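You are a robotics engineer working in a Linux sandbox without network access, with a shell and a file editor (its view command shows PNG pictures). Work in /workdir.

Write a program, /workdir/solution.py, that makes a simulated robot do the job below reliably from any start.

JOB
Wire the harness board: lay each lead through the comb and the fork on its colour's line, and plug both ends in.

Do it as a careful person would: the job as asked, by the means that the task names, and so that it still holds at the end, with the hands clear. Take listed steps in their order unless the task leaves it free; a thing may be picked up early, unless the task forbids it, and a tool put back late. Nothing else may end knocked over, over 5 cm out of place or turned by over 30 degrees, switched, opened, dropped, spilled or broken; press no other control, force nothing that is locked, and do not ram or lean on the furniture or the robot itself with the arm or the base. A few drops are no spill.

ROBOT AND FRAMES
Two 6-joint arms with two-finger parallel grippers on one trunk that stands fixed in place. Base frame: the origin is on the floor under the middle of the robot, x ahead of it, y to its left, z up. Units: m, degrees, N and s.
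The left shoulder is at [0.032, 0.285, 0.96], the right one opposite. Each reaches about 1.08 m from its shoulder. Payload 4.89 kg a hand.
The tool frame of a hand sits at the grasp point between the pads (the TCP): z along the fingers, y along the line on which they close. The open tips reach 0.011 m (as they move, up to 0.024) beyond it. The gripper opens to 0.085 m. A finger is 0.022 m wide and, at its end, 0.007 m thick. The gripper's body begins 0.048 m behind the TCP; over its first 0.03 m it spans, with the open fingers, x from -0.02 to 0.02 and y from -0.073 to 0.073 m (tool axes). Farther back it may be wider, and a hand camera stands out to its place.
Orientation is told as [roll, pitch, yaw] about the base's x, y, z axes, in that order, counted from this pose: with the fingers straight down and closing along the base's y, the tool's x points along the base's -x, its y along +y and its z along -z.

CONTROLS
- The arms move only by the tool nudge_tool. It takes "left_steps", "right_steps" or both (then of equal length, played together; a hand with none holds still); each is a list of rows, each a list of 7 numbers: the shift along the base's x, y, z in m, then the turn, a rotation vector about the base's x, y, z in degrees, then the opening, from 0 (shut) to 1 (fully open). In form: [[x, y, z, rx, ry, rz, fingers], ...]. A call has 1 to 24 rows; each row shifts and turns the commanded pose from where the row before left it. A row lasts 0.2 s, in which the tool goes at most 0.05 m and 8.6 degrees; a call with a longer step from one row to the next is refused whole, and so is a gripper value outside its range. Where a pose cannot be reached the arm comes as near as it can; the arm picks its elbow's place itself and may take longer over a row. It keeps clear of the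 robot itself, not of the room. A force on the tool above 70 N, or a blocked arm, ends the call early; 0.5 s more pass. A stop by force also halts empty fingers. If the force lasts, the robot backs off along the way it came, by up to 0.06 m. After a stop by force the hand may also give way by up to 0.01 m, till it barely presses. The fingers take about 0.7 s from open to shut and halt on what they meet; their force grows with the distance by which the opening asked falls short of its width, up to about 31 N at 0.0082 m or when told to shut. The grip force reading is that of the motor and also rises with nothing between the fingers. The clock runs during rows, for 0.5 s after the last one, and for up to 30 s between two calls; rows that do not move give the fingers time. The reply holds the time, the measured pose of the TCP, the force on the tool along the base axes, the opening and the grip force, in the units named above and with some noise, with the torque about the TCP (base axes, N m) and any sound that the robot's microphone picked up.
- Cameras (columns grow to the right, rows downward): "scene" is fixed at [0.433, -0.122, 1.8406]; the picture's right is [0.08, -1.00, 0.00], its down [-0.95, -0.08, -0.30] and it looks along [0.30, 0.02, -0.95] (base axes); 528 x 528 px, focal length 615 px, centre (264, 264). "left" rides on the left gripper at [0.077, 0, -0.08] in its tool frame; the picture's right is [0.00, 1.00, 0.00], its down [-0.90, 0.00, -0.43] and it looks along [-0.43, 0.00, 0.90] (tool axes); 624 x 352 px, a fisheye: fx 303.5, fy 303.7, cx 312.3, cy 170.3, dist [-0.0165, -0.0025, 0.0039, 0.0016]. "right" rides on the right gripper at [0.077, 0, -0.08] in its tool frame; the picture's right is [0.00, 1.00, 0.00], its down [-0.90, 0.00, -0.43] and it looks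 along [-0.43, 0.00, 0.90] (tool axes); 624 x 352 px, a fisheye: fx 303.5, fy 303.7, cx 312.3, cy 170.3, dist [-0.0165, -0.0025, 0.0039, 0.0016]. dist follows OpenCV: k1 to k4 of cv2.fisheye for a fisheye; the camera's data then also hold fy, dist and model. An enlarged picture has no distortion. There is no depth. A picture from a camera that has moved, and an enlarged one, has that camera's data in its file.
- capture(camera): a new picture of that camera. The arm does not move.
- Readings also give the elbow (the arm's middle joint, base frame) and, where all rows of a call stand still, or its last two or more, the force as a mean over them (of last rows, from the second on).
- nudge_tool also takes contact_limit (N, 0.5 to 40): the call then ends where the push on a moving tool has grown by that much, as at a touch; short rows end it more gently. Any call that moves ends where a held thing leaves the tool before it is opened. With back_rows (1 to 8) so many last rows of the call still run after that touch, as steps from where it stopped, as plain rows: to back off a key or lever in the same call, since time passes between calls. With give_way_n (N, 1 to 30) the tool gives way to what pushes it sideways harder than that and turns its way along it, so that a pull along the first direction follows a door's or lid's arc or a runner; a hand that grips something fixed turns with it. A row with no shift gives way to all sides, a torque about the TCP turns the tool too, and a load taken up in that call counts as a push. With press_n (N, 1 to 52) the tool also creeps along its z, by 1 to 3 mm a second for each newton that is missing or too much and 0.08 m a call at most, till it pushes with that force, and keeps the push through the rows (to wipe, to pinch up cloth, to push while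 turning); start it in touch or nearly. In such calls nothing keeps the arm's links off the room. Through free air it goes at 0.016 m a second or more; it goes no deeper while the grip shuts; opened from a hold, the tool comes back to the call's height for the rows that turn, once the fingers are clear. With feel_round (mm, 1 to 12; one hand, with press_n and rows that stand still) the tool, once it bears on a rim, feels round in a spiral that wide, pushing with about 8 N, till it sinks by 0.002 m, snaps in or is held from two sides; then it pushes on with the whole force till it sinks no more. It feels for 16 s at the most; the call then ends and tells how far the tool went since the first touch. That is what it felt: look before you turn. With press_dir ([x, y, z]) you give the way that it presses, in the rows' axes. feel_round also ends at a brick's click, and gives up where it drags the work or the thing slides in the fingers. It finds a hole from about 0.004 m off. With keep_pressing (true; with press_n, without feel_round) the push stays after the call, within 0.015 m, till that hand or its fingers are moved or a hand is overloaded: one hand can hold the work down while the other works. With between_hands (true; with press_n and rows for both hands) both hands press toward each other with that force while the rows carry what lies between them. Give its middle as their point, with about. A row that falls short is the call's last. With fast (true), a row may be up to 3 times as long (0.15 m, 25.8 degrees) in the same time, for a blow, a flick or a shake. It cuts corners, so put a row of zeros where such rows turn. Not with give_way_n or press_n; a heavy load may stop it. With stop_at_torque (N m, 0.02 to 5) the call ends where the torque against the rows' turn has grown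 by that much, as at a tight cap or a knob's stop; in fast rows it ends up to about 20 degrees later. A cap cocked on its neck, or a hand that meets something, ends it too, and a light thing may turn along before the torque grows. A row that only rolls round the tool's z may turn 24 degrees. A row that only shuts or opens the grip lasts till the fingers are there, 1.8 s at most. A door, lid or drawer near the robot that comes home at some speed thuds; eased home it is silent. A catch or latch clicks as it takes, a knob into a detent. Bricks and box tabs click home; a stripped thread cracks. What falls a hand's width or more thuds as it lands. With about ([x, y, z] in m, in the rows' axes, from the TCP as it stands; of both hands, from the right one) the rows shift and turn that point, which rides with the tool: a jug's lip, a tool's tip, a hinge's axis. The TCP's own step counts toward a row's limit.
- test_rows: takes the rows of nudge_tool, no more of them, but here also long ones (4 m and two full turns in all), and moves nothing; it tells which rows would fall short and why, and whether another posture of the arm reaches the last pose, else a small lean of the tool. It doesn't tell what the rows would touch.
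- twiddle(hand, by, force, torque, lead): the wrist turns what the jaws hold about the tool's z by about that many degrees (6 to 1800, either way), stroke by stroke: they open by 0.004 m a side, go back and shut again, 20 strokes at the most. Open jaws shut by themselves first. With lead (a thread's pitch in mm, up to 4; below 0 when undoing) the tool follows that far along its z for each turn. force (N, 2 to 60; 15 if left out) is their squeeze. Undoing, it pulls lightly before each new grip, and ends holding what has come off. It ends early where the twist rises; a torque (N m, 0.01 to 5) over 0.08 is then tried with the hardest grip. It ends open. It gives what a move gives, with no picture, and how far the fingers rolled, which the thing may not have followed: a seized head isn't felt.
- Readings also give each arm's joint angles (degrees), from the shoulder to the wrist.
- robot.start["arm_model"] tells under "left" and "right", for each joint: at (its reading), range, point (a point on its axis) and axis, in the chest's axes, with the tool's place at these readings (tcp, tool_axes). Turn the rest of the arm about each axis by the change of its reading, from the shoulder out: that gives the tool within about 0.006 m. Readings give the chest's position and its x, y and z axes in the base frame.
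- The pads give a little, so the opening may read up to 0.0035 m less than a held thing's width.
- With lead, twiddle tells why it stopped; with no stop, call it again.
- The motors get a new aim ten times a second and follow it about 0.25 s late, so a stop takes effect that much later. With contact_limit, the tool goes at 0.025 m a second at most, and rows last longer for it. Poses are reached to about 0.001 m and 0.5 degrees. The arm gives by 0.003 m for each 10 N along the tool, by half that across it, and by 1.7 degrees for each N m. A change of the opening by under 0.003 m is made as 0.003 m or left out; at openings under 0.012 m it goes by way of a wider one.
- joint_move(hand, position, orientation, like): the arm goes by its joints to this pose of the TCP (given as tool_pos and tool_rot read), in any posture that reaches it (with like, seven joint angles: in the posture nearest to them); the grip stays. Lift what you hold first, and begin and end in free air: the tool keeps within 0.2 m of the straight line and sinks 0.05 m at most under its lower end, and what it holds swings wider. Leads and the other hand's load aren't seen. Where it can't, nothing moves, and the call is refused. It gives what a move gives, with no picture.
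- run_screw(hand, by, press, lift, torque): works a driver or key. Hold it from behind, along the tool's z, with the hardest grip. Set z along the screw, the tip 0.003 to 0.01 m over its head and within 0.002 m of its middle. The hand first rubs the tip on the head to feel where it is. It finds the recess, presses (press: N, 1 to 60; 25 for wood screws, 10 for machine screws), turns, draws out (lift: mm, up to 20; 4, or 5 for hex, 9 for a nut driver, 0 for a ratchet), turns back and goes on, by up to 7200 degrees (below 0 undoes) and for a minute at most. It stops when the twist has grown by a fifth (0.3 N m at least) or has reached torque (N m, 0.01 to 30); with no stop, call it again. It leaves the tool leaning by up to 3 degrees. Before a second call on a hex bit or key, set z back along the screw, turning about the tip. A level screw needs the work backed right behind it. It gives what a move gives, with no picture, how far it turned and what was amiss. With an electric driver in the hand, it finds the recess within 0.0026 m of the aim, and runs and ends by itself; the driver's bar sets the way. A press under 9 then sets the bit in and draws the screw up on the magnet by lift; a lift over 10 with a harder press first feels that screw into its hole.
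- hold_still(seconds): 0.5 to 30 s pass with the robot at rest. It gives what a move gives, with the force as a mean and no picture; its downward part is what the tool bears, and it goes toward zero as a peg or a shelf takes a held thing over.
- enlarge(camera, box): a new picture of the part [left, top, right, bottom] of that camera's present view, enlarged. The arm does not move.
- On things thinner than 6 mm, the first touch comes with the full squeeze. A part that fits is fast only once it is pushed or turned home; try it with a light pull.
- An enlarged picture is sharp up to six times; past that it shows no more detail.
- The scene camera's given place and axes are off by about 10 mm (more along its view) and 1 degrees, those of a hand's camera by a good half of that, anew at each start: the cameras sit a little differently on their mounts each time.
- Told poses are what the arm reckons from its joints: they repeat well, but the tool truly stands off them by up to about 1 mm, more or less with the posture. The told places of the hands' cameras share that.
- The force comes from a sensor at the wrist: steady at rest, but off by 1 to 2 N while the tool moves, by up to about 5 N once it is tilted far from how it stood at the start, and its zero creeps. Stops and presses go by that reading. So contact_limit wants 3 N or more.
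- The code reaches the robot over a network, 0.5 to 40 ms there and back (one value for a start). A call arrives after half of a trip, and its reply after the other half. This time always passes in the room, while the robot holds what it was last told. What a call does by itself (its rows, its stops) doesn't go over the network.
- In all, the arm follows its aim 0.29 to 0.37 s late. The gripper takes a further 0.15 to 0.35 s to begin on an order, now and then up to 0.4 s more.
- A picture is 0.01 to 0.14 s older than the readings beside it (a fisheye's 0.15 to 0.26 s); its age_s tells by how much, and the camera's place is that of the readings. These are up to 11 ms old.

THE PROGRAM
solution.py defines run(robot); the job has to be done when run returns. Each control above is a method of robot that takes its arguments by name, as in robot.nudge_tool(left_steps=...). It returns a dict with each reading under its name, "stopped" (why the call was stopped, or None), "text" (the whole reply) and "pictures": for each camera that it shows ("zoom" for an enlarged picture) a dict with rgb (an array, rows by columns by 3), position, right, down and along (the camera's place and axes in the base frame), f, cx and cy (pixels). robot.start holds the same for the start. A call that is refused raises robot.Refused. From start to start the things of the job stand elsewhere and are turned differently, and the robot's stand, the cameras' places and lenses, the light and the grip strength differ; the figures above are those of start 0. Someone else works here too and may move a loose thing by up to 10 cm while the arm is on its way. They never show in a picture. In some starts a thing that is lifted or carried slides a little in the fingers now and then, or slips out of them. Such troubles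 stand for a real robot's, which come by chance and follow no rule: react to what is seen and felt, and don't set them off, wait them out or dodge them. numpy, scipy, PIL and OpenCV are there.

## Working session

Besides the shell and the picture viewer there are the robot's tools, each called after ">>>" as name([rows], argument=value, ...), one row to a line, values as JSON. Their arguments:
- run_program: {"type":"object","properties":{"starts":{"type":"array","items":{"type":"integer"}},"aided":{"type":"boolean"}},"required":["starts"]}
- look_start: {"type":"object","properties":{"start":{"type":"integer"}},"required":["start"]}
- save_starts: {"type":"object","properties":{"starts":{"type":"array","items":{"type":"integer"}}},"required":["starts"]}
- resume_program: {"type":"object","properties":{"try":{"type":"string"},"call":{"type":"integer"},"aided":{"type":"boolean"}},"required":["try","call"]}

Start 0 reads:
clock: 0.0
left_tool_pos: [0.6041, 0.17, 1.0465]
left_tool_rot: [0.0, -0.1, -0.1]
left_wrist_force: [0.0, 0.0, 0.0]
left_wrist_torque: [0.0, 0.0, 0.0]
left_finger_gap: 0.0853
left_grip_force: 0.0
left_joint angles: [11.7, 13.7, 0.0, 88.8, 102.5, 90.0, 11.7]
left_elbow: [0.1571, 0.393, 1.373]
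right_tool_pos: [0.4821, -0.2855, 1.1066]
right_tool_rot: [0.2, 0.0, -0.1]
right_wrist_force: [0.0, 0.0, 0.0]
right_wrist_torque: [0.0, 0.0, 0.0]
right_finger_gap: 0.0853
right_grip_force: 0.0
right_joint angles: [0.0, -9.3, 0.0, 103.8, 94.6, 89.8, 0.1]
right_elbow: [-0.0091, -0.413, 1.3791]
chest position: [0.0, 0.0, 0.96]
chest axes: [[1.0, -0.0002, 0.0], [0.0002, 1.0, 0.0], [0.0, 0.0, 1.0]]
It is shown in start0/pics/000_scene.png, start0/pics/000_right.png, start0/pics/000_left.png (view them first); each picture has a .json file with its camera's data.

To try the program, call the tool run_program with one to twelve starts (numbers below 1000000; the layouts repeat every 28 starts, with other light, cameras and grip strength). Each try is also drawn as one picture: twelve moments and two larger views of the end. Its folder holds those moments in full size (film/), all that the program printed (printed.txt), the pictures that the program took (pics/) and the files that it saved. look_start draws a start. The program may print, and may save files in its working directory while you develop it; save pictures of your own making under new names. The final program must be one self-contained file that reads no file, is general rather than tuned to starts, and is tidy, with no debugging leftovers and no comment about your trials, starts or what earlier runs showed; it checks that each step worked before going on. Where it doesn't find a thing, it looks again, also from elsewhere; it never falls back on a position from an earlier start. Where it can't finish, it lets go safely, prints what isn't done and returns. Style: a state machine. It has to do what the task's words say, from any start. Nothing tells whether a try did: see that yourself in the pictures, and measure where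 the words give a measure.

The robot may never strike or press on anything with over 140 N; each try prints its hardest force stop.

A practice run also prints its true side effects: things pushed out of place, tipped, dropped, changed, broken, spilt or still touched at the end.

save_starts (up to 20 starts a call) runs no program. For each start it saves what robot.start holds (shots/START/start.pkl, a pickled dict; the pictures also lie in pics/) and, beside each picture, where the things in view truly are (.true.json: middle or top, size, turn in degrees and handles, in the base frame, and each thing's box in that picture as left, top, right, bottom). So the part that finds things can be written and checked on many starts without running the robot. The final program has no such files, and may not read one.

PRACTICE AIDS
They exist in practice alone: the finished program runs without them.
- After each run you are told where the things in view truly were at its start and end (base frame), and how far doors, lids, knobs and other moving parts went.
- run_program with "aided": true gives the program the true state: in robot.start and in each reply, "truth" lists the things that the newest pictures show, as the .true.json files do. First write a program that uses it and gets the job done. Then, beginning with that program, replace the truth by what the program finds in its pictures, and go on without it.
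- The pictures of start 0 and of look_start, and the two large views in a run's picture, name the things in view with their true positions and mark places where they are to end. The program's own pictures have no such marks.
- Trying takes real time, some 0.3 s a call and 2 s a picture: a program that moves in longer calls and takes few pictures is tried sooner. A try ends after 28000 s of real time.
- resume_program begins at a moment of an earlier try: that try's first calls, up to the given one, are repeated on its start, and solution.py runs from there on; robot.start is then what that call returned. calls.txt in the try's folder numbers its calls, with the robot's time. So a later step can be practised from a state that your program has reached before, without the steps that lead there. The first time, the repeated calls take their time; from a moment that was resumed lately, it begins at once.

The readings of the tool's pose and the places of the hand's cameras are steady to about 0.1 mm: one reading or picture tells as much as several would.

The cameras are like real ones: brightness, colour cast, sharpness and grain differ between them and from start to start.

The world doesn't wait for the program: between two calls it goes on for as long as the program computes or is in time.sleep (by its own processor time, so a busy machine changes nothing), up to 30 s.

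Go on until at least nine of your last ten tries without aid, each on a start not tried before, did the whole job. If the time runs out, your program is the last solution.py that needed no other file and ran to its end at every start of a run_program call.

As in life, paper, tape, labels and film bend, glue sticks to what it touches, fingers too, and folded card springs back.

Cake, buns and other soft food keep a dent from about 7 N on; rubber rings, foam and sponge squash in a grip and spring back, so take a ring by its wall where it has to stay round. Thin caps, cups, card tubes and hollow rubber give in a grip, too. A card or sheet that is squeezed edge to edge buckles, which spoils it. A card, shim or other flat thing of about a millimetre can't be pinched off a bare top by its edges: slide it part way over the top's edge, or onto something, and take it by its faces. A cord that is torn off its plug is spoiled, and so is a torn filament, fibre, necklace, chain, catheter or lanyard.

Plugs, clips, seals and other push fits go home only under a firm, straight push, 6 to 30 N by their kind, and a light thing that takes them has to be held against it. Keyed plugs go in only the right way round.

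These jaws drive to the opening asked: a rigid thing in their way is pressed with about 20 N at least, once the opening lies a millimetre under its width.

```bash
cd /workdir; ls -laR . | head -50; cat start0/pics/*.json; nproc; free -g; python3 -c "import cv2, scipy, numpy; print(cv2.__version__, scipy.__version__, numpy.__version__)"; pip list 2>/dev/null
```

```text
.:
total 16
drwxr-xr-x  4 agent agent 4096 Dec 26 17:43 .
drwxr-xr-x 22 root  root  4096 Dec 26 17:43 ..
drwxr-xr-x  2 agent agent 4096 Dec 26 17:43 pics
drwxr-xr-x  3 agent agent 4096 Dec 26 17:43 start0

./pics:
total 8
drwxr-xr-x 2 agent agent 4096 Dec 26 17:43 .
drwxr-xr-x 4 agent agent 4096 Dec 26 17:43 ..

./start0:
total 12
drwxr-xr-x 3 agent agent 4096 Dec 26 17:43 .
drwxr-xr-x 4 agent agent 4096 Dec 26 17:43 ..
drwxr-xr-x 2 agent agent 4096 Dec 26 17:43 pics

./start0/pics:
total 1076
drwxr-xr-x 2 agent agent   4096 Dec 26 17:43 .
drwxr-xr-x 3 agent agent   4096 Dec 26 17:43 ..
-rw-r--r-- 1 agent agent    273 Jan  1  1970 000_left.json
-rw-r--r-- 1 agent agent 328570 Jan  1  1970 000_left.png
-rw-r--r-- 1 agent agent    269 Jan  1  1970 000_right.json
-rw-r--r-- 1 agent agent 321807 Jan  1  1970 000_right.png
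-rw-r--r-- 1 agent agent    191 Jan  1  1970 000_scene.json
-rw-r--r-- 1 agent agent 422121 Jan  1  1970 000_scene.png
{"position": [0.5274, 0.1697, 1.1255], "right": [0.0019, 1.0, 0.0002], "down": [0.9023, -0.0017, 0.4312], "along": [0.4312, -0.0006, -0.9023], "f": 303.5, "cx": 312.3, "cy": 170.3, "fy": 303.7, "dist": [-0.0165, -0.0025, 0.0039, 0.0016], "model": "fisheye", "age_s": 0.211}{"position": [0.405, -0.2859, 1.187], "right": [0.002, 1.0, 0.0033], "down": [0.9025, -0.0032, 0.4308], "along": [0.4308, 0.002, -0.9025], "f": 303.5, "cx": 312.3, "cy": 170.3, "fy": 303.7, "dist": [-0.0165, -0.0025, 0.0039, 0.0016], "model": "fisheye", "age_s": 0.186}{"position": [0.433, -0.122, 1.8406], "right": [0.0793, -0.9968, 0.0], "down": [-0.95, -0.0756, -0.303], "along": [0.302, 0.024, -0.953], "f": 614.7, "cx": 264.0, "cy": 264.0, "age_s": 0.015}2
               total        used        free      shared  buff/cache   available
Mem:               3           0           3           0           0           3
Swap:              0           0           0
4.12.0 1.16.1 2.3.5
```

View /workdir/start0/pics/000_scene.png

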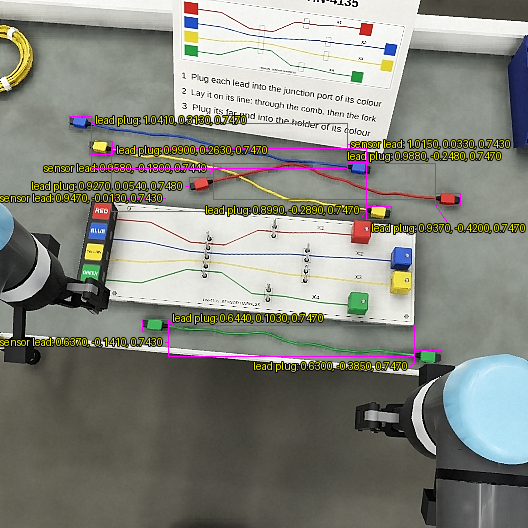

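View /workdir/start0/pics/000_left.png

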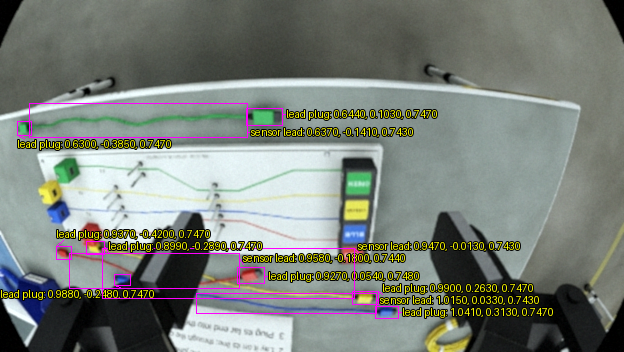

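View /workdir/start0/pics/000_right.png

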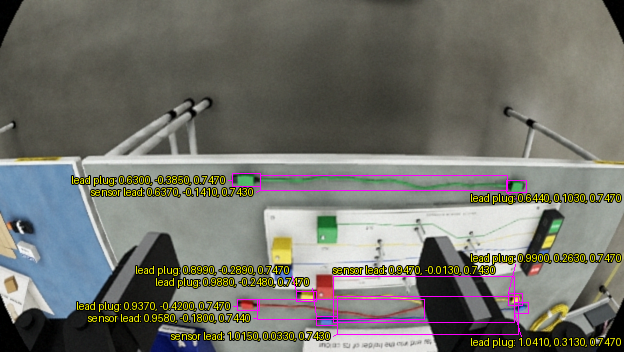

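>>> save_starts(starts=[0,1,2,3,4,5,6,7,8,9,10,11,12,13])

```text
shots/0: start.pkl, pics/000_scene.true.json, pics/000_right.true.json, pics/000_left.true.json
shots/1: start.pkl, pics/000_scene.true.json, pics/000_right.true.json, pics/000_left.true.json
shots/2: start.pkl, pics/000_scene.true.json, pics/000_right.true.json, pics/000_left.true.json
shots/3: start.pkl, pics/000_scene.true.json, pics/000_right.true.json, pics/000_left.true.json
shots/4: start.pkl, pics/000_scene.true.json, pics/000_right.true.json, pics/000_left.true.json
shots/5: start.pkl, pics/000_scene.true.json, pics/000_right.true.json, pics/000_left.true.json
shots/6: start.pkl, pics/000_scene.true.json, pics/000_right.true.json, pics/000_left.true.json
shots/7: start.pkl, pics/000_scene.true.json, pics/000_right.true.json, pics/000_left.true.json
shots/8: start.pkl, pics/000_scene.true.json, pics/000_right.true.json, pics/000_left.true.json
shots/9: start.pkl, pics/000_scene.true.json, pics/000_right.true.json, pics/000_left.true.json
shots/10: start.pkl, pics/000_scene.true.json, pics/000_right.true.json, pics/000_left.true.json
shots/11: start.pkl, pics/000_scene.true.json, pics/000_right.true.json, pics/000_left.true.json
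shots/12: start.pkl, pics/000_scene.true.json, pics/000_right.true.json, pics/000_left.true.json
shots/13: start.pkl, pics/000_scene.true.json, pics/000_right.true.json, pics/000_left.true.json
```

```bash
cd /workdir; ls -R shots | head -40; ls pics | head
```

```text
shots:
0
1
10
11
12
13
2
3
4
5
6
7
8
9

shots/0:
pics
start.pkl

shots/0/pics:
000_left.json
000_left.png
000_left.true.json
000_right.json
000_right.png
000_right.true.json
000_scene.json
000_scene.png
000_scene.true.json

shots/1:
pics
start.pkl

shots/1/pics:
000_left.json
000_left.png
000_left.true.json
000_right.json
```

```bash
cd /workdir; cat shots/0/pics/000_scene.true.json; echo; python3 -c "
import pickle
d=pickle.load(open('shots/0/start.pkl','rb'))
for k,v in d.items():
    if k=='pictures':
        for c,p in v.items(): print(c,{kk:(vv if kk!='rgb' else vv.shape) for kk,vv in p.items()})
    else: print(k, ':', v)
"
```

```text
{"time_s": 0.0, "things": [{"name": "sensor lead", "centre": [0.958, -0.18, 0.744], "corners": [[0.937, -0.399, 0.747], [0.935, 0.034, 0.748], [0.935, 0.034, 0.748], [0.937, -0.399, 0.747]], "top_z": 0.748, "box": [213, 163, 435, 199]}, {"name": "lead plug", "centre": [0.927, 0.054, 0.748], "size": [0.018, 0.014, 0.046], "yaw": 20.0, "tilt": 88, "foot_top_z": [0.74, 0.755], "box": [189, 177, 213, 191]}, {"name": "lead plug", "centre": [0.937, -0.42, 0.747], "size": [0.018, 0.014, 0.046], "yaw": 179.0, "tilt": 90, "foot_top_z": [0.74, 0.754], "box": [435, 193, 460, 205]}, {"name": "sensor lead", "centre": [1.015, 0.033, 0.743], "corners": [[1.039, 0.293, 0.747], [1.039, 0.293, 0.747], [0.99, -0.227, 0.747], [0.99, -0.227, 0.747]], "top_z": 0.747, "box": [91, 123, 347, 168]}, {"name": "lead plug", "centre": [1.041, 0.313, 0.747], "size": [0.018, 0.014, 0.046], "yaw":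 -5.0, "tilt": 90, "foot_top_z": [0.74, 0.754], "box": [69, 116, 91, 129]}, {"name": "lead plug", "centre": [0.988, -0.248, 0.747], "size": [0.018, 0.014, 0.046], "yaw": 175.0, "tilt": 90, "foot_top_z": [0.74, 0.754], "box": [347, 162, 371, 175]}, {"name": "sensor lead", "centre": [0.947, -0.013, 0.743], "corners": [[0.987, 0.243, 0.747], [0.987, 0.243, 0.747], [0.901, -0.268, 0.747], [0.901, -0.268, 0.747]], "top_z": 0.747, "box": [111, 148, 366, 211]}, {"name": "lead plug", "centre": [0.99, 0.263, 0.747], "size": [0.018, 0.014, 0.046], "yaw": -8.0, "tilt": 90, "foot_top_z": [0.74, 0.754], "box": [89, 141, 112, 154]}, {"name": "lead plug", "centre": [0.899, -0.289, 0.747], "size": [0.018, 0.014, 0.046], "yaw": 174.0, "tilt": 90, "foot_top_z": [0.74, 0.754], "box": [366, 206, 391, 219]}, {"name": "sensor lead", "centre": [0.637, -0.141, 0.743], "corners": [[0.643, 0.082, 0.747], [0.643, 0.082, 0.747], [0.63, -0.364, 0.747], [0.63, -0.364, 0.747]], "top_z": 0.747, "box": [168, 325, 414, 356]}, {"name": "lead plug", "centre": [0.644, 0.103, 0.747], "size": [0.018, 0.014, 0.046], "yaw": -2.0, "tilt": 90, "foot_top_z": [0.74, 0.754], "box": [142, 319, 168, 331]}, {"name": "lead plug", "centre": [0.63, -0.385, 0.747], "size": [0.018, 0.014, 0.046], "yaw": 178.0, "tilt": 90, "foot_top_z": [0.74, 0.754], "box": [414, 350, 441, 363]}]}
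stopped : None
text : clock: 0.0
left_tool_pos: [0.6041, 0.17, 1.0465]
left_tool_rot: [0.0, -0.1, -0.1]
left_wrist_force: [0.0, 0.0, 0.0]
left_wrist_torque: [0.0, 0.0, 0.0]
left_finger_gap: 0.0853
left_grip_force: 0.0
left_joint angles: [11.7, 13.7, 0.0, 88.8, 102.5, 90.0, 11.7]
left_elbow: [0.1571, 0.393, 1.373]
right_tool_pos: [0.4821, -0.2855, 1.1066]
right_tool_rot: [0.2, 0.0, -0.1]
right_wrist_force: [0.0, 0.0, 0.0]
right_wrist_torque: [0.0, 0.0, 0.0]
right_finger_gap: 0.0853
right_grip_force: 0.0
right_joint angles: [0.0, -9.3, 0.0, 103.8, 94.6, 89.8, 0.1]
right_elbow: [-0.0091, -0.413, 1.3791]
chest position: [0.0, 0.0, 0.96]
chest axes: [[1.0, -0.0002, 0.0], [0.0002, 1.0, 0.0], [0.0, 0.0, 1.0]]
clock : 0.0
left_tool_pos : [0.6041, 0.17, 1.0465]
left_tool_rot : [0.0, -0.1, -0.1]
left_wrist_force : [0.0, 0.0, 0.0]
left_wrist_torque : [0.0, 0.0, 0.0]
left_finger_gap : 0.0853
left_grip_force : 0.0
left_joint angles : [11.7, 13.7, 0.0, 88.8, 102.5, 90.0, 11.7]
left_elbow : [0.1571, 0.393, 1.373]
right_tool_pos : [0.4821, -0.2855, 1.1066]
right_tool_rot : [0.2, 0.0, -0.1]
right_wrist_force : [0.0, 0.0, 0.0]
right_wrist_torque : [0.0, 0.0, 0.0]
right_finger_gap : 0.0853
right_grip_force : 0.0
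right_joint angles : [0.0, -9.3, 0.0, 103.8, 94.6, 89.8, 0.1]
right_elbow : [-0.0091, -0.413, 1.3791]
chest position : [0.0, 0.0, 0.96]
chest axes : [[1.0, -0.0002, 0.0], [0.0002, 1.0, 0.0], [0.0, 0.0, 1.0]]
scene {'position': array([ 0.433 , -0.122 ,  1.8406]), 'right': array([ 0.0793, -0.9968,  0.    ]), 'down': array([-0.95  , -0.0756, -0.303 ]), 'along': array([ 0.302,  0.024, -0.953]), 'f': 614.7, 'cx': 264.0, 'cy': 264.0, 'age_s': 0.015, 'rgb': (528, 528, 3)}
right {'position': array([ 0.405 , -0.2859,  1.187 ]), 'right': array([0.002 , 1.    , 0.0033]), 'down': array([ 0.9025, -0.0032,  0.4308]), 'along': array([ 0.4308,  0.002 , -0.9025]), 'f': 303.5, 'cx': 312.3, 'cy': 170.3, 'fy': 303.7, 'dist': array([-0.0165, -0.0025,  0.0039,  0.0016]), 'model': 'fisheye', 'age_s': 0.186, 'rgb': (352, 624, 3)}
left {'position': array([0.5274, 0.1697, 1.1255]), 'right': array([1.9e-03, 1.0e+00, 2.0e-04]), 'down': array([ 0.9023, -0.0017,  0.4312]), 'along': array([ 4.312e-01, -6.000e-04, -9.023e-01]), 'f': 303.5, 'cx': 312.3, 'cy': 170.3, 'fy': 303.7, 'dist': array([-0.0165, -0.0025,  0.0039,  0.0016]), 'model': 'fisheye', 'age_s': 0.211, 'rgb': (352, 624, 3)}
arm_model : {'left': {'at': [11.75, 13.67, 0.0, 88.77, 102.49, 90.01, 11.68], 'range': [[-170.0, 170.0], [-95.0, 112.0], [0.0, 0.0], [2.0, 164.0], [-66.0, 273.0], [-170.0, 170.0], [-175.0, 175.0]], 'point': [[0.06, 0.42, 0.0], [0.0319, 0.2849, 0.0], [0.0319, 0.2849, 0.0], [0.1569, 0.3927, 0.413], [0.5317, 0.3148, 0.3286], [0.5058, 0.1904, 0.3286], [0.6038, 0.1701, 0.2287]], 'axis': [[0.0, 0.0, -1.0], [0.2036, 0.9791, 0.0], [0.0, 0.0, 0.0], [0.2036, 0.9791, 0.0], [-0.2036, -0.9791, 0.0], [0.9791, -0.2036, 0.001], [-0.001, 0.0, 1.0]], 'slides': [False, False, False, False, False, False, False], 'tcp': [0.604, 0.1701, 0.0866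], 'tool_axes': [[-1.0, 0.0012, -0.001], [0.0012, 1.0, 0.0], [0.001, 0.0, -1.0]]}, 'right': {'at': [-0.01, -9.3, 0.0, 103.84, 94.57, 89.83, 0.07], 'range': [[-170.0, 170.0], [-95.0, 112.0], [0.0, 0.0], [2.0, 164.0], [-66.0, 273.0], [-170.0, 170.0], [-175.0, 175.0]], 'point': [[0.06, -0.42, 0.0], [0.06, -0.282, 0.0], [0.06, -0.282, 0.0], [-0.0087, -0.413, 0.4194], [0.3821, -0.413, 0.3884], [0.3821, -0.286, 0.3884], [0.4822, -0.2857, 0.2884]], 'axis': [[0.0, 0.0, 1.0], [0.0001, 1.0, 0.0], [0.0, 0.0, 0.0], [0.0001, 1.0, 0.0], [-0.0001, -1.0, 0.0], [-1.0, 0.0001, -0.0005], [0.0005, 0.003, -1.0]], 'slides': [False, False, False, False, False, False, False], 'tcp': [0.4822, -0.2853, 0.1464], 'tool_axes': [[-1.0, 0.0014, -0.0005], [0.0014, 1.0, 0.003], [0.0005, 0.003, -1.0]]}}
```

```bash
cd /workdir; mkdir -p view; python3 -c "
import cv2, numpy as np
ims=[cv2.imread(f'shots/{i}/pics/000_scene.png') for i in range(12)]
for k in range(2):
    s=ims[6*k:6*k+6]
    cv2.imwrite(f'view/m{k}.png',np.vstack([np.hstack(s[:3]),np.hstack(s[3:])]))
"
```

```text
(no output)
```

View /workdir/view/m0.png

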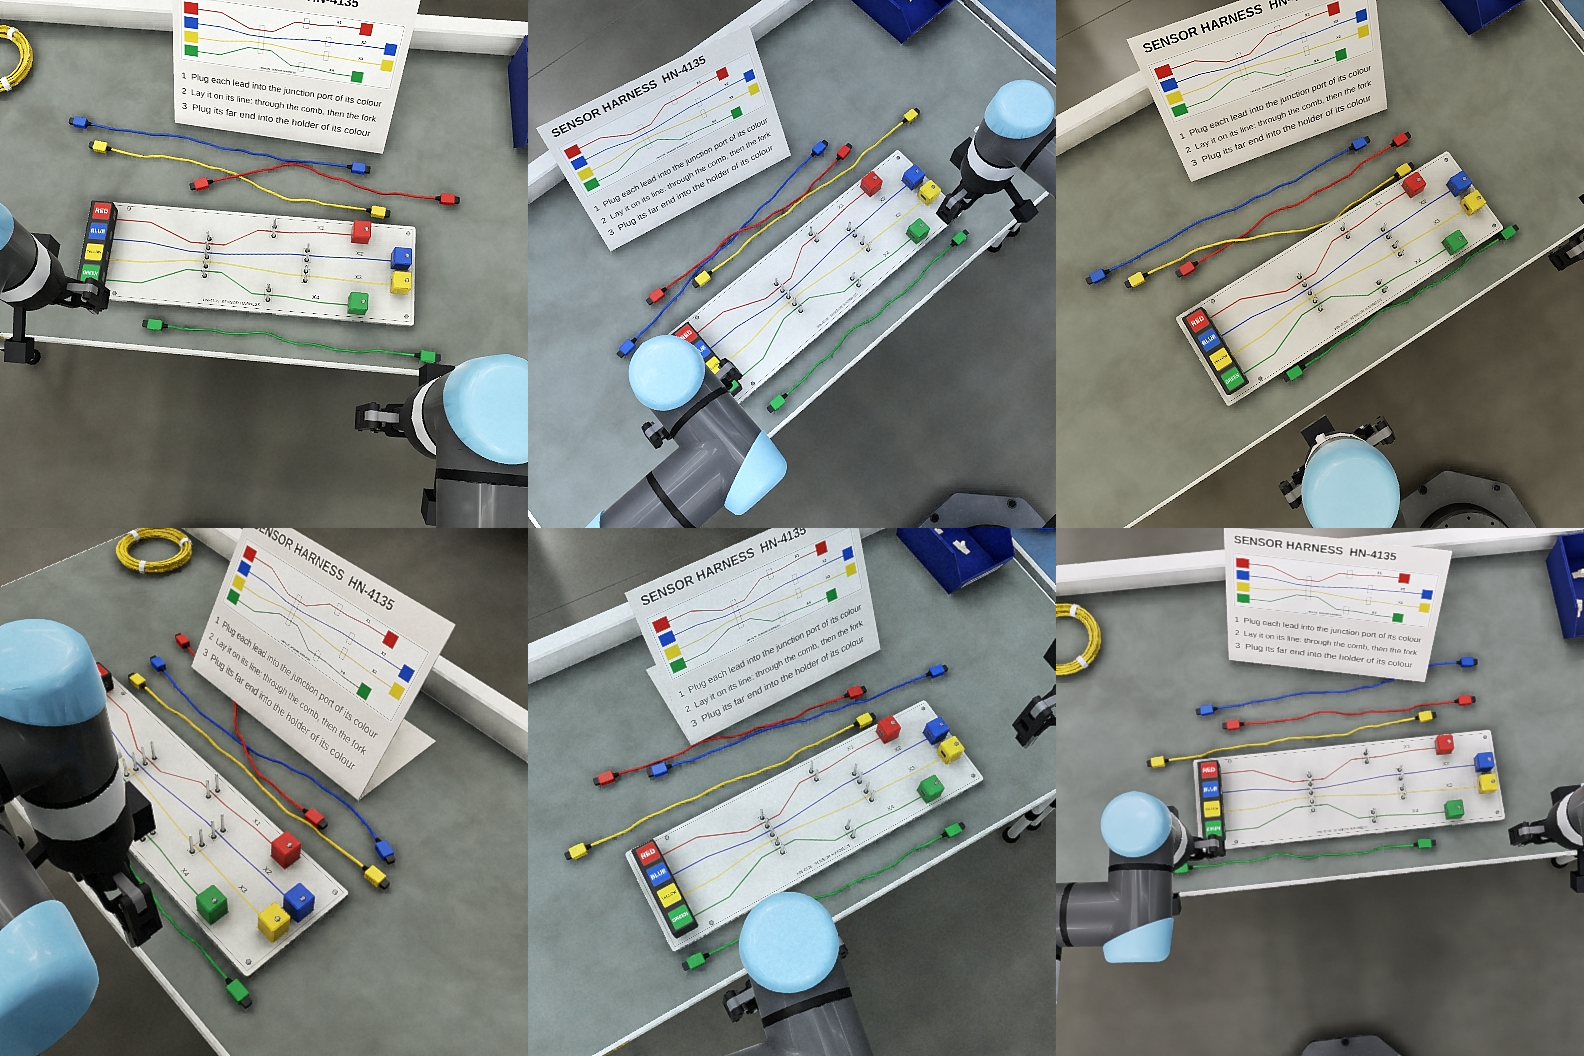

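View /workdir/view/m1.png

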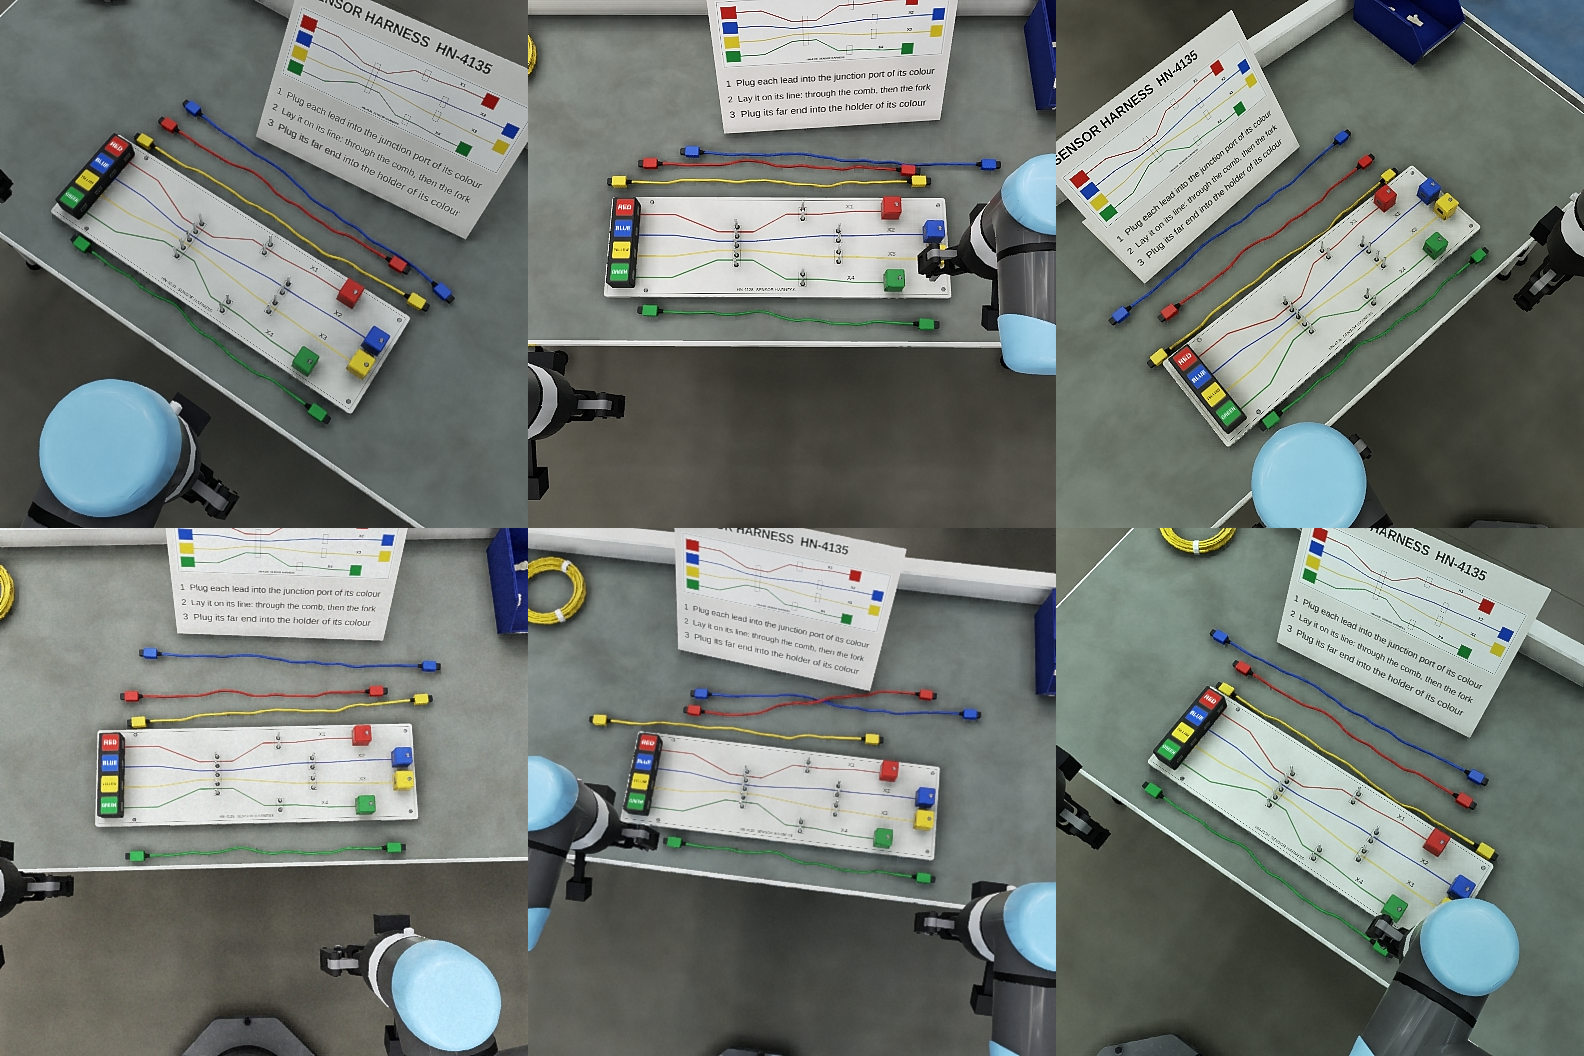

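>>> save_starts(starts=[14,15,16,17,18,19,20,21,22,23,24,25,26,27,28,29])

```text
shots/14: start.pkl, pics/000_scene.true.json, pics/000_right.true.json, pics/000_left.true.json
shots/15: start.pkl, pics/000_scene.true.json, pics/000_right.true.json, pics/000_left.true.json
shots/16: start.pkl, pics/000_scene.true.json, pics/000_right.true.json, pics/000_left.true.json
shots/17: start.pkl, pics/000_scene.true.json, pics/000_right.true.json, pics/000_left.true.json
shots/18: start.pkl, pics/000_scene.true.json, pics/000_right.true.json, pics/000_left.true.json
shots/19: start.pkl, pics/000_scene.true.json, pics/000_right.true.json, pics/000_left.true.json
shots/20: start.pkl, pics/000_scene.true.json, pics/000_right.true.json, pics/000_left.true.json
shots/21: start.pkl, pics/000_scene.true.json, pics/000_right.true.json, pics/000_left.true.json
shots/22: start.pkl, pics/000_scene.true.json, pics/000_right.true.json, pics/000_left.true.json
shots/23: start.pkl, pics/000_scene.true.json, pics/000_right.true.json, pics/000_left.true.json
shots/24: start.pkl, pics/000_scene.true.json, pics/000_right.true.json, pics/000_left.true.json
shots/25: start.pkl, pics/000_scene.true.json, pics/000_right.true.json, pics/000_left.true.json
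shots/26: start.pkl, pics/000_scene.true.json, pics/000_right.true.json, pics/000_left.true.json
shots/27: start.pkl, pics/000_scene.true.json, pics/000_right.true.json, pics/000_left.true.json
shots/28: start.pkl, pics/000_scene.true.json, pics/000_right.true.json, pics/000_left.true.json
shots/29: start.pkl, pics/000_scene.true.json, pics/000_right.true.json, pics/000_left.true.json
```

```bash
cd /workdir; python3 -c "
import pickle, json, numpy as np
np.set_printoptions(precision=3,suppress=True,linewidth=200)
for i in range(30):
    d=pickle.load(open(f'shots/{i}/start.pkl','rb'))
    print(i,'L',d['left_tool_pos'],d['left_tool_rot'],'R',d['right_tool_pos'],d['right_tool_rot'],'cam',d['pictures']['scene']['position'],d['pictures']['scene']['f'], d['chest position'])
    t=json.load(open(f'shots/{i}/pics/000_scene.true.json'))
    print('    ',[(x['centre'],x['yaw']) for x in t['things'] if x['name']=='lead plug'], set(x['name'] for x in t['things']))
"
python3 -c "
import cv2, numpy as np
ims=[cv2.imread(f'shots/{i}/pics/000_scene.png') for i in range(12,30)]
for k in range(3):
    s=ims[6*k:6*k+6]
    cv2.imwrite(f'view/m{k}.png',np.vstack([np.hstack(s[:3]),np.hstack(s[3:])]))
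"
```

```text
0 L [0.6041, 0.17, 1.0465] [0.0, -0.1, -0.1] R [0.4821, -0.2855, 1.1066] [0.2, 0.0, -0.1] cam [ 0.433 -0.122  1.841] 614.7 [0.0, 0.0, 0.96]
     [([0.927, 0.054, 0.748], 20.0), ([0.937, -0.42, 0.747], 179.0), ([1.041, 0.313, 0.747], -5.0), ([0.988, -0.248, 0.747], 175.0), ([0.99, 0.263, 0.747], -8.0), ([0.899, -0.289, 0.747], 174.0), ([0.644, 0.103, 0.747], -2.0), ([0.63, -0.385, 0.747], 178.0)] {'lead plug', 'sensor lead'}
1 L [0.6604, 0.2904, 1.0922] [0.0, 0.0, 0.0] R [0.6465, -0.2467, 1.0358] [0.1, 0.0, 0.0] cam [0.464 0.28  2.115] 725.3 [0.0, -0.0, 0.96]
     [([0.95, 0.216, 0.747], 0.0), ([0.944, -0.271, 0.747], -171.0), ([0.905, 0.321, 0.747], 8.0), ([0.984, -0.237, 0.747], -175.0), ([0.918, 0.127, 0.747], 0.0), ([0.915, -0.437, 0.747], 180.0), ([0.638, 0.172, 0.747], 1.0), ([0.648, -0.317, 0.747], -179.0)] {'lead plug', 'sensor lead'}
2 L [0.5432, 0.1378, 1.0717] [0.0, 0.0, -0.1] R [0.5918, -0.3068, 1.0563] [0.0, 0.0, 0.0] cam [0.62  0.136 1.84 ] 588.5 [0.0, 0.0, 0.9598]
     [([0.943, 0.194, 0.747], 0.0), ([0.943, -0.295, 0.747], 180.0), ([1.02, 0.342, 0.747], -4.0), ([0.98, -0.22, 0.747], 176.0), ([0.976, 0.284, 0.747], -3.0), ([0.886, -0.263, 0.747], -179.0), ([0.669, 0.127, 0.747], 0.0), ([0.672, -0.362, 0.747], -180.0)] {'lead plug', 'sensor lead'}
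3 L [0.6729, 0.2625, 0.9979] [0.0, 0.0, -0.1] R [0.608, -0.313, 1.0279] [0.0, 0.0, 0.0] cam [ 0.504 -0.642  1.576] 690.6 [-0.0002, 0.0, 0.9599]
     [([1.082, 0.236, 0.747], -10.0), ([0.979, -0.231, 0.747], -176.0), ([1.008, 0.214, 0.747], -7.0), ([1.016, -0.342, 0.747], 162.0), ([0.953, 0.2, 0.747], 2.0), ([0.973, -0.364, 0.747], -178.0), ([0.724, 0.123, 0.747], -1.0), ([0.713, -0.366, 0.747], 179.0)] {'lead plug', 'sensor lead'}
4 L [0.5266, 0.1923, 1.0204] [0.1, 0.0, 0.0] R [0.6257, -0.2491, 1.1028] [0.0, 0.0, 0.0] cam [0.463 0.24  1.779] 640.5 [0.0001, 0.0, 0.9601]
     [([1.02, 0.28, 0.747], -8.0), ([0.954, -0.204, 0.747], 172.0), ([0.988, 0.191, 0.747], -7.0), ([0.917, -0.369, 0.747], 173.0), ([0.917, 0.377, 0.747], -2.0), ([0.893, -0.187, 0.747], 178.0), ([0.653, 0.284, 0.747], -3.0), ([0.631, -0.205, 0.747], 177.0)] {'lead plug', 'sensor lead'}
5 L [0.6229, 0.2387, 1.0911] [0.0, 0.0, 0.0] R [0.5956, -0.3338, 1.0786] [0.0, -0.1, 0.0] cam [0.457 0.037 2.179] 725.3 [0.0002, 0.0, 0.9602]
     [([0.942, 0.171, 0.747], 0.0), ([0.944, -0.318, 0.747], -180.0), ([0.98, 0.225, 0.747], 5.0), ([1.028, -0.335, 0.748], 178.0), ([0.878, 0.333, 0.747], 4.0), ([0.918, -0.23, 0.747], -176.0), ([0.653, 0.298, 0.747], 0.0), ([0.651, -0.191, 0.747], 180.0)] {'lead plug', 'sensor lead'}
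6 L [0.6713, 0.2677, 1.0255] [0.0, 0.0, 0.0] R [0.534, -0.1694, 1.095] [0.1, -0.1, 0.0] cam [ 0.553 -0.254  1.749] 622.9 [0.0002, -0.0, 0.96]
     [([0.993, 0.244, 0.747], 0.0), ([0.993, -0.245, 0.747], 180.0), ([1.047, 0.229, 0.747], -6.0), ([0.994, -0.331, 0.747], 167.0), ([0.941, 0.26, 0.747], 1.0), ([0.954, -0.304, 0.747], -179.0), ([0.717, 0.224, 0.747], -1.0), ([0.707, -0.265, 0.747], 179.0)] {'lead plug', 'sensor lead'}
7 L [0.5269, 0.1914, 1.0469] [0.0, 0.0, -0.1] R [0.7081, -0.3127, 1.0207] [0.1, 0.0, 0.0] cam [ 0.506 -0.086  1.797] 615.0 [-0.0001, 0.0001, 0.96]
     [([0.993, 0.194, 0.747], 0.0), ([0.98, -0.295, 0.747], 174.0), ([1.018, 0.116, 0.747], -3.0), ([0.993, -0.448, 0.747], 177.0), ([0.955, 0.25, 0.747], 0.0), ([0.958, -0.314, 0.747], -180.0), ([0.708, 0.175, 0.747], -3.0), ([0.686, -0.313, 0.747], 177.0)] {'lead plug', 'sensor lead'}
8 L [0.523, 0.2024, 1.0625] [0.0, 0.0, 0.0] R [0.5181, -0.2132, 1.0197] [-0.1, 0.0, 0.0] cam [0.498 0.208 1.751] 579.0 [0.0001, -0.0001, 0.9601]
     [([0.943, 0.194, 0.747], 0.0), ([0.943, -0.295, 0.747], 180.0), ([0.998, 0.264, 0.747], 2.0), ([1.019, -0.299, 0.747], -178.0), ([0.886, 0.257, 0.747], 0.0), ([0.887, -0.307, 0.747], -180.0), ([0.67, 0.177, 0.747], -3.0), ([0.645, -0.311, 0.747], 177.0)] {'lead plug', 'sensor lead'}
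9 L [0.6177, 0.2561, 1.066] [0.0, 0.0, 0.0] R [0.5249, -0.1972, 1.0915] [0.0, 0.0, 0.0] cam [ 0.614 -0.055  1.819] 564.0 [-0.0, 0.0, 0.9599]
     [([0.993, 0.194, 0.747], 0.0), ([0.993, -0.294, 0.747], 180.0), ([1.083, 0.158, 0.747], -4.0), ([1.043, -0.405, 0.747], 176.0), ([0.939, 0.18, 0.747], 3.0), ([0.974, -0.383, 0.747], -177.0), ([0.675, 0.179, 0.747], 1.0), ([0.68, -0.31, 0.747], -179.0)] {'lead plug', 'sensor lead'}
10 L [0.6574, 0.2208, 1.0262] [0.0, 0.0, 0.0] R [0.5898, -0.2836, 1.0663] [0.1, 0.0, 0.1] cam [ 0.553 -0.052  1.855] 575.4 [0.0001, 0.0001, 0.96]
     [([0.983, 0.204, 0.747], 1.0), ([1.079, -0.272, 0.747], 179.0), ([1.023, 0.196, 0.747], 4.0), ([1.047, -0.366, 0.747], -178.0), ([0.938, 0.394, 0.747], 3.0), ([0.967, -0.169, 0.747], -177.0), ([0.705, 0.196, 0.747], -1.0), ([0.696, -0.293, 0.747], 179.0)] {'lead plug', 'sensor lead'}
11 L [0.526, 0.1935, 1.0605] [0.0, 0.0, -0.1] R [0.6284, -0.2608, 1.001] [0.0, 0.0, -0.1] cam [ 0.528 -0.18   1.769] 602.8 [0.0001, 0.0001, 0.9599]
     [([0.941, 0.281, 0.747], 1.0), ([0.948, -0.208, 0.747], -179.0), ([0.972, 0.36, 0.747], 3.0), ([0.999, -0.203, 0.747], -177.0), ([0.884, 0.279, 0.747], 0.0), ([0.888, -0.285, 0.747], -180.0), ([0.647, 0.265, 0.747], 0.0), ([0.647, -0.224, 0.747], 180.0)] {'lead plug', 'sensor lead'}
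12 L [0.5407, 0.1478, 1.1028] [0.0, 0.0, 0.0] R [0.6004, -0.2645, 1.1017] [0.0, 0.1, -0.1] cam [0.574 0.117 1.783] 512.3 [-0.0, -0.0001, 0.9602]
     [([0.943, 0.194, 0.747], 0.0), ([0.943, -0.295, 0.747], 180.0), ([0.979, 0.232, 0.747], 0.0), ([0.979, -0.332, 0.747], 180.0), ([0.909, 0.196, 0.747], -3.0), ([0.882, -0.367, 0.747], 177.0), ([0.635, 0.308, 0.747], 3.0), ([0.665, -0.18, 0.747], -177.0)] {'lead plug', 'sensor lead'}
13 L [0.6246, 0.1945, 1.0159] [-0.1, 0.1, -0.1] R [0.6225, -0.2071, 1.0395] [0.0, 0.0, -0.1] cam [0.58  0.217 1.793] 614.5 [-0.0001, -0.0, 0.9601]
     [([0.943, 0.245, 0.747], 0.0), ([0.943, -0.244, 0.747], 180.0), ([0.86, 0.402, 0.747], 16.0), ([1.003, -0.118, 0.747], -136.0), ([0.883, 0.262, 0.749], -1.0), ([0.899, -0.302, 0.747], -178.0), ([0.666, 0.264, 0.747], 1.0), ([0.674, -0.225, 0.747], -179.0)] {'lead plug', 'sensor lead'}
14 L [0.584, 0.2138, 1.0292] [0.0, 0.0, 0.0] R [0.5701, -0.3086, 1.0465] [0.0, 0.0, 0.0] cam [0.55  0.088 1.814] 578.7 [0.0002, 0.0001, 0.9599]
     [([0.943, 0.244, 0.747], 0.0), ([0.943, -0.245, 0.747], 180.0), ([0.953, 0.403, 0.747], 1.0), ([0.964, -0.161, 0.747], -179.0), ([0.917, 0.322, 0.747], -3.0), ([0.885, -0.241, 0.747], 177.0), ([0.63, 0.207, 0.747], 1.0), ([0.643, -0.282, 0.747], -179.0)] {'lead plug', 'sensor lead'}
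15 L [0.6464, 0.3403, 1.0842] [0.0, 0.0, 0.0] R [0.5524, -0.25, 1.0478] [0.0, 0.0, 0.0] cam [ 0.588 -0.141  1.791] 578.2 [-0.0001, -0.0, 0.96]
     [([0.944, 0.284, 0.747], 0.0), ([0.946, -0.205, 0.747], -180.0), ([0.992, 0.291, 0.747], -3.0), ([0.963, -0.272, 0.747], 177.0), ([0.916, 0.186, 0.747], -8.0), ([0.871, -0.376, 0.747], 168.0), ([0.638, 0.349, 0.747], 4.0), ([0.671, -0.139, 0.747], -176.0)] {'lead plug', 'sensor lead'}
16 L [0.5161, 0.2183, 1.0473] [0.0, 0.1, 0.0] R [0.6224, -0.281, 1.0693] [0.0, 0.0, 0.0] cam [ 0.514 -0.091  1.788] 559.2 [0.0001, 0.0001, 0.9599]
     [([0.928, 0.132, 0.747], 4.0), ([0.873, -0.348, 0.747], 175.0), ([0.978, 0.255, 0.747], -1.0), ([0.964, -0.309, 0.747], 179.0), ([0.9, 0.351, 0.747], 0.0), ([0.896, -0.211, 0.747], 177.0), ([0.64, 0.252, 0.747], 2.0), ([0.656, -0.237, 0.747], -178.0)] {'lead plug', 'sensor lead'}
17 L [0.6502, 0.3116, 1.0931] [0.0, 0.0, 0.0] R [0.5931, -0.1968, 1.0058] [0.0, 0.0, 0.0] cam [ 0.536 -0.177  1.836] 607.9 [-0.0, 0.0001, 0.96]
     [([0.945, 0.233, 0.747], 0.0), ([0.945, -0.256, 0.747], -180.0), ([0.887, 0.159, 0.747], 2.0), ([0.927, -0.403, 0.747], -175.0), ([0.892, 0.396, 0.747], 3.0), ([0.922, -0.168, 0.747], -178.0), ([0.64, 0.183, 0.747], 2.0), ([0.66, -0.305, 0.747], -178.0)] {'lead plug', 'sensor lead'}
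18 L [0.5773, 0.1588, 1.0861] [0.0, 0.0, -0.1] R [0.616, -0.3109, 1.1024] [0.0, 0.0, 0.0] cam [ 0.604 -0.238  1.824] 589.7 [-0.0001, 0.0001, 0.9601]
     [([0.944, 0.122, 0.747], 0.0), ([0.943, -0.367, 0.747], 180.0), ([1.003, 0.128, 0.747], 0.0), ([1.006, -0.436, 0.747], -180.0), ([0.893, 0.129, 0.747], -1.0), ([0.885, -0.435, 0.747], 179.0), ([0.67, 0.213, 0.747], -3.0), ([0.645, -0.275, 0.747], 177.0)] {'lead plug', 'sensor lead'}
19 L [0.6304, 0.2812, 1.0035] [0.0, 0.0, 0.1] R [0.6125, -0.333, 1.1006] [0.0, 0.0, 0.0] cam [ 0.692 -0.563  1.644] 701.4 [-0.0001, 0.0, 0.9599]
     [([0.958, 0.193, 0.747], -6.0), ([0.943, -0.296, 0.747], 180.0), ([1.004, 0.323, 0.747], -1.0), ([0.992, -0.24, 0.747], 179.0), ([0.948, 0.267, 0.747], -8.0), ([0.906, -0.295, 0.747], 176.0), ([0.668, 0.18, 0.747], 0.0), ([0.666, -0.309, 0.747], 180.0)] {'lead plug', 'sensor lead'}
20 L [0.6462, 0.2906, 1.052] [0.0, 0.0, 0.0] R [0.5512, -0.1029, 1.0948] [0.1, 0.0, 0.0] cam [ 0.575 -0.019  1.817] 572.7 [-0.0, -0.0001, 0.96]
     [([0.943, 0.344, 0.747], 0.0), ([0.943, -0.145, 0.747], 180.0), ([0.982, 0.448, 0.747], 1.0), ([0.991, -0.116, 0.747], -179.0), ([0.882, 0.44, 0.747], 2.0), ([0.906, -0.123, 0.747], -178.0), ([0.667, 0.289, 0.747], -5.0), ([0.628, -0.198, 0.747], 175.0)] {'lead plug', 'sensor lead'}
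21 L [0.5651, 0.2916, 1.0861] [0.0, 0.0, 0.0] R [0.6961, -0.3476, 1.0032] [-0.2, -0.2, 0.0] cam [ 0.434 -0.051  1.79 ] 586.2 [-0.0002, -0.0002, 0.9601]
     [([1.033, 0.116, 0.747], -35.0), ([0.954, -0.35, 0.747], -171.0), ([0.878, 0.344, 0.747], -1.0), ([0.99, -0.202, 0.747], -155.0), ([0.917, 0.316, 0.747], -3.0), ([0.891, -0.245, 0.747], 178.0), ([0.652, 0.192, 0.747], -3.0), ([0.631, -0.296, 0.747], 177.0)] {'lead plug', 'sensor lead'}
22 L [0.5138, 0.226, 1.092] [0.0, -0.1, 0.0] R [0.525, -0.2853, 1.0555] [0.0, 0.0, 0.0] cam [ 0.531 -0.543  1.644] 694.8 [-0.0, -0.0002, 0.96]
     [([0.961, 0.161, 0.747], 1.0), ([0.942, -0.325, 0.747], -176.0), ([0.925, 0.341, 0.747], 0.0), ([1.065, -0.182, 0.747], -138.0), ([0.89, 0.195, 0.747], 11.0), ([0.982, -0.358, 0.747], -173.0), ([0.674, 0.276, 0.747], 0.0), ([0.666, -0.213, 0.747], 179.0)] {'lead plug', 'sensor lead'}
23 L [0.5221, 0.2026, 1.0842] [0.0, 0.0, 0.0] R [0.3888, -0.6152, 1.0205] [0.0, 0.0, 0.0] cam [ 0.576 -0.195  1.934] 688.5 [-0.0, 0.0001, 0.96]
     [([0.948, 0.141, 0.747], 2.0), ([0.965, -0.348, 0.747], -178.0), ([0.966, 0.29, 0.747], 1.0), ([0.976, -0.274, 0.747], -179.0), ([0.911, 0.209, 0.747], 0.0), ([0.911, -0.355, 0.747], 180.0), ([0.631, 0.271, 0.747], 0.0), ([0.633, -0.218, 0.747], -180.0)] {'lead plug', 'sensor lead'}
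24 L [0.5627, 0.2162, 1.0838] [0.0, 0.0, 0.0] R [0.6004, -0.3599, 1.0206] [0.0, 0.0, 0.0] cam [ 0.666 -0.091  1.809] 550.9 [-0.0, -0.0001, 0.96]
     [([0.993, 0.194, 0.747], 0.0), ([0.993, -0.294, 0.747], 180.0), ([1.075, 0.199, 0.747], -3.0), ([1.044, -0.364, 0.747], 177.0), ([0.955, 0.158, 0.747], 0.0), ([0.96, -0.406, 0.747], -180.0), ([0.707, 0.195, 0.747], -1.0), ([0.702, -0.294, 0.747], 179.0)] {'lead plug', 'sensor lead'}
25 L [0.5264, 0.1933, 1.0345] [0.0, 0.0, 0.1] R [0.5683, -0.2507, 1.0459] [0.0, 0.0, 0.0] cam [ 0.589 -0.042  1.807] 559.7 [0.0, 0.0, 0.9599]
     [([0.942, 0.082, 0.747], -10.0), ([0.996, -0.4, 0.747], -179.0), ([1.034, 0.158, 0.747], 2.0), ([0.929, -0.382, 0.747], 179.0), ([0.99, 0.236, 0.747], -3.0), ([0.966, -0.325, 0.747], -179.0), ([0.715, 0.298, 0.747], 0.0), ([0.717, -0.191, 0.747], -180.0)] {'lead plug', 'sensor lead'}
26 L [0.6304, 0.4345, 1.0572] [0.0, 0.0, 0.0] R [0.6826, -0.1941, 1.0145] [0.0, 0.0, 0.0] cam [0.502 0.253 1.776] 602.3 [0.0001, -0.0001, 0.9601]
     [([1.033, 0.396, 0.747], -10.0), ([0.931, -0.081, 0.747], 169.0), ([0.962, 0.421, 0.747], 6.0), ([1.081, -0.127, 0.747], -168.0), ([0.915, 0.336, 0.747], -1.0), ([0.905, -0.228, 0.747], 179.0), ([0.637, 0.253, 0.747], 3.0), ([0.665, -0.235, 0.747], -177.0)] {'lead plug', 'sensor lead'}
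27 L [0.5431, 0.2428, 1.023] [0.0, 0.0, 0.0] R [0.5638, -0.2241, 1.033] [0.0, 0.0, 0.0] cam [0.586 0.062 1.843] 508.5 [0.0001, 0.0001, 0.9599]
     [([0.943, 0.244, 0.747], 0.0), ([0.943, -0.245, 0.747], 180.0), ([0.991, 0.349, 0.747], 1.0), ([1.002, -0.215, 0.747], -179.0), ([0.886, 0.22, 0.747], 4.0), ([0.928, -0.342, 0.747], -176.0), ([0.674, 0.338, 0.747], -5.0), ([0.632, -0.149, 0.747], 175.0)] {'lead plug', 'sensor lead'}
28 L [0.6457, 0.2036, 1.0187] [0.0, 0.0, -0.1] R [0.6056, -0.2563, 1.0807] [0.0, -0.1, 0.0] cam [0.371 0.088 1.809] 600.0 [-0.0003, 0.0002, 0.9602]
     [([0.927, 0.054, 0.748], 20.0), ([0.937, -0.42, 0.747], 179.0), ([1.041, 0.313, 0.747], -5.0), ([0.988, -0.248, 0.747], 175.0), ([0.99, 0.263, 0.747], -8.0), ([0.899, -0.289, 0.747], 174.0), ([0.644, 0.103, 0.747], -2.0), ([0.63, -0.385, 0.747], 178.0)] {'lead plug', 'sensor lead'}
29 L [0.5328, 0.1751, 1.0139] [0.0, -0.1, 0.0] R [0.6367, -0.2896, 1.0584] [0.1, -0.1, -0.1] cam [ 0.48  -0.009  1.804] 580.5 [0.0, 0.0001, 0.9599]
     [([0.95, 0.216, 0.747], 0.0), ([0.944, -0.271, 0.747], -171.0), ([0.905, 0.321, 0.747], 8.0), ([0.984, -0.237, 0.747], -175.0), ([0.918, 0.127, 0.747], 0.0), ([0.915, -0.437, 0.747], 180.0), ([0.638, 0.172, 0.747], 1.0), ([0.648, -0.317, 0.747], -179.0)] {'lead plug', 'sensor lead'}
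```

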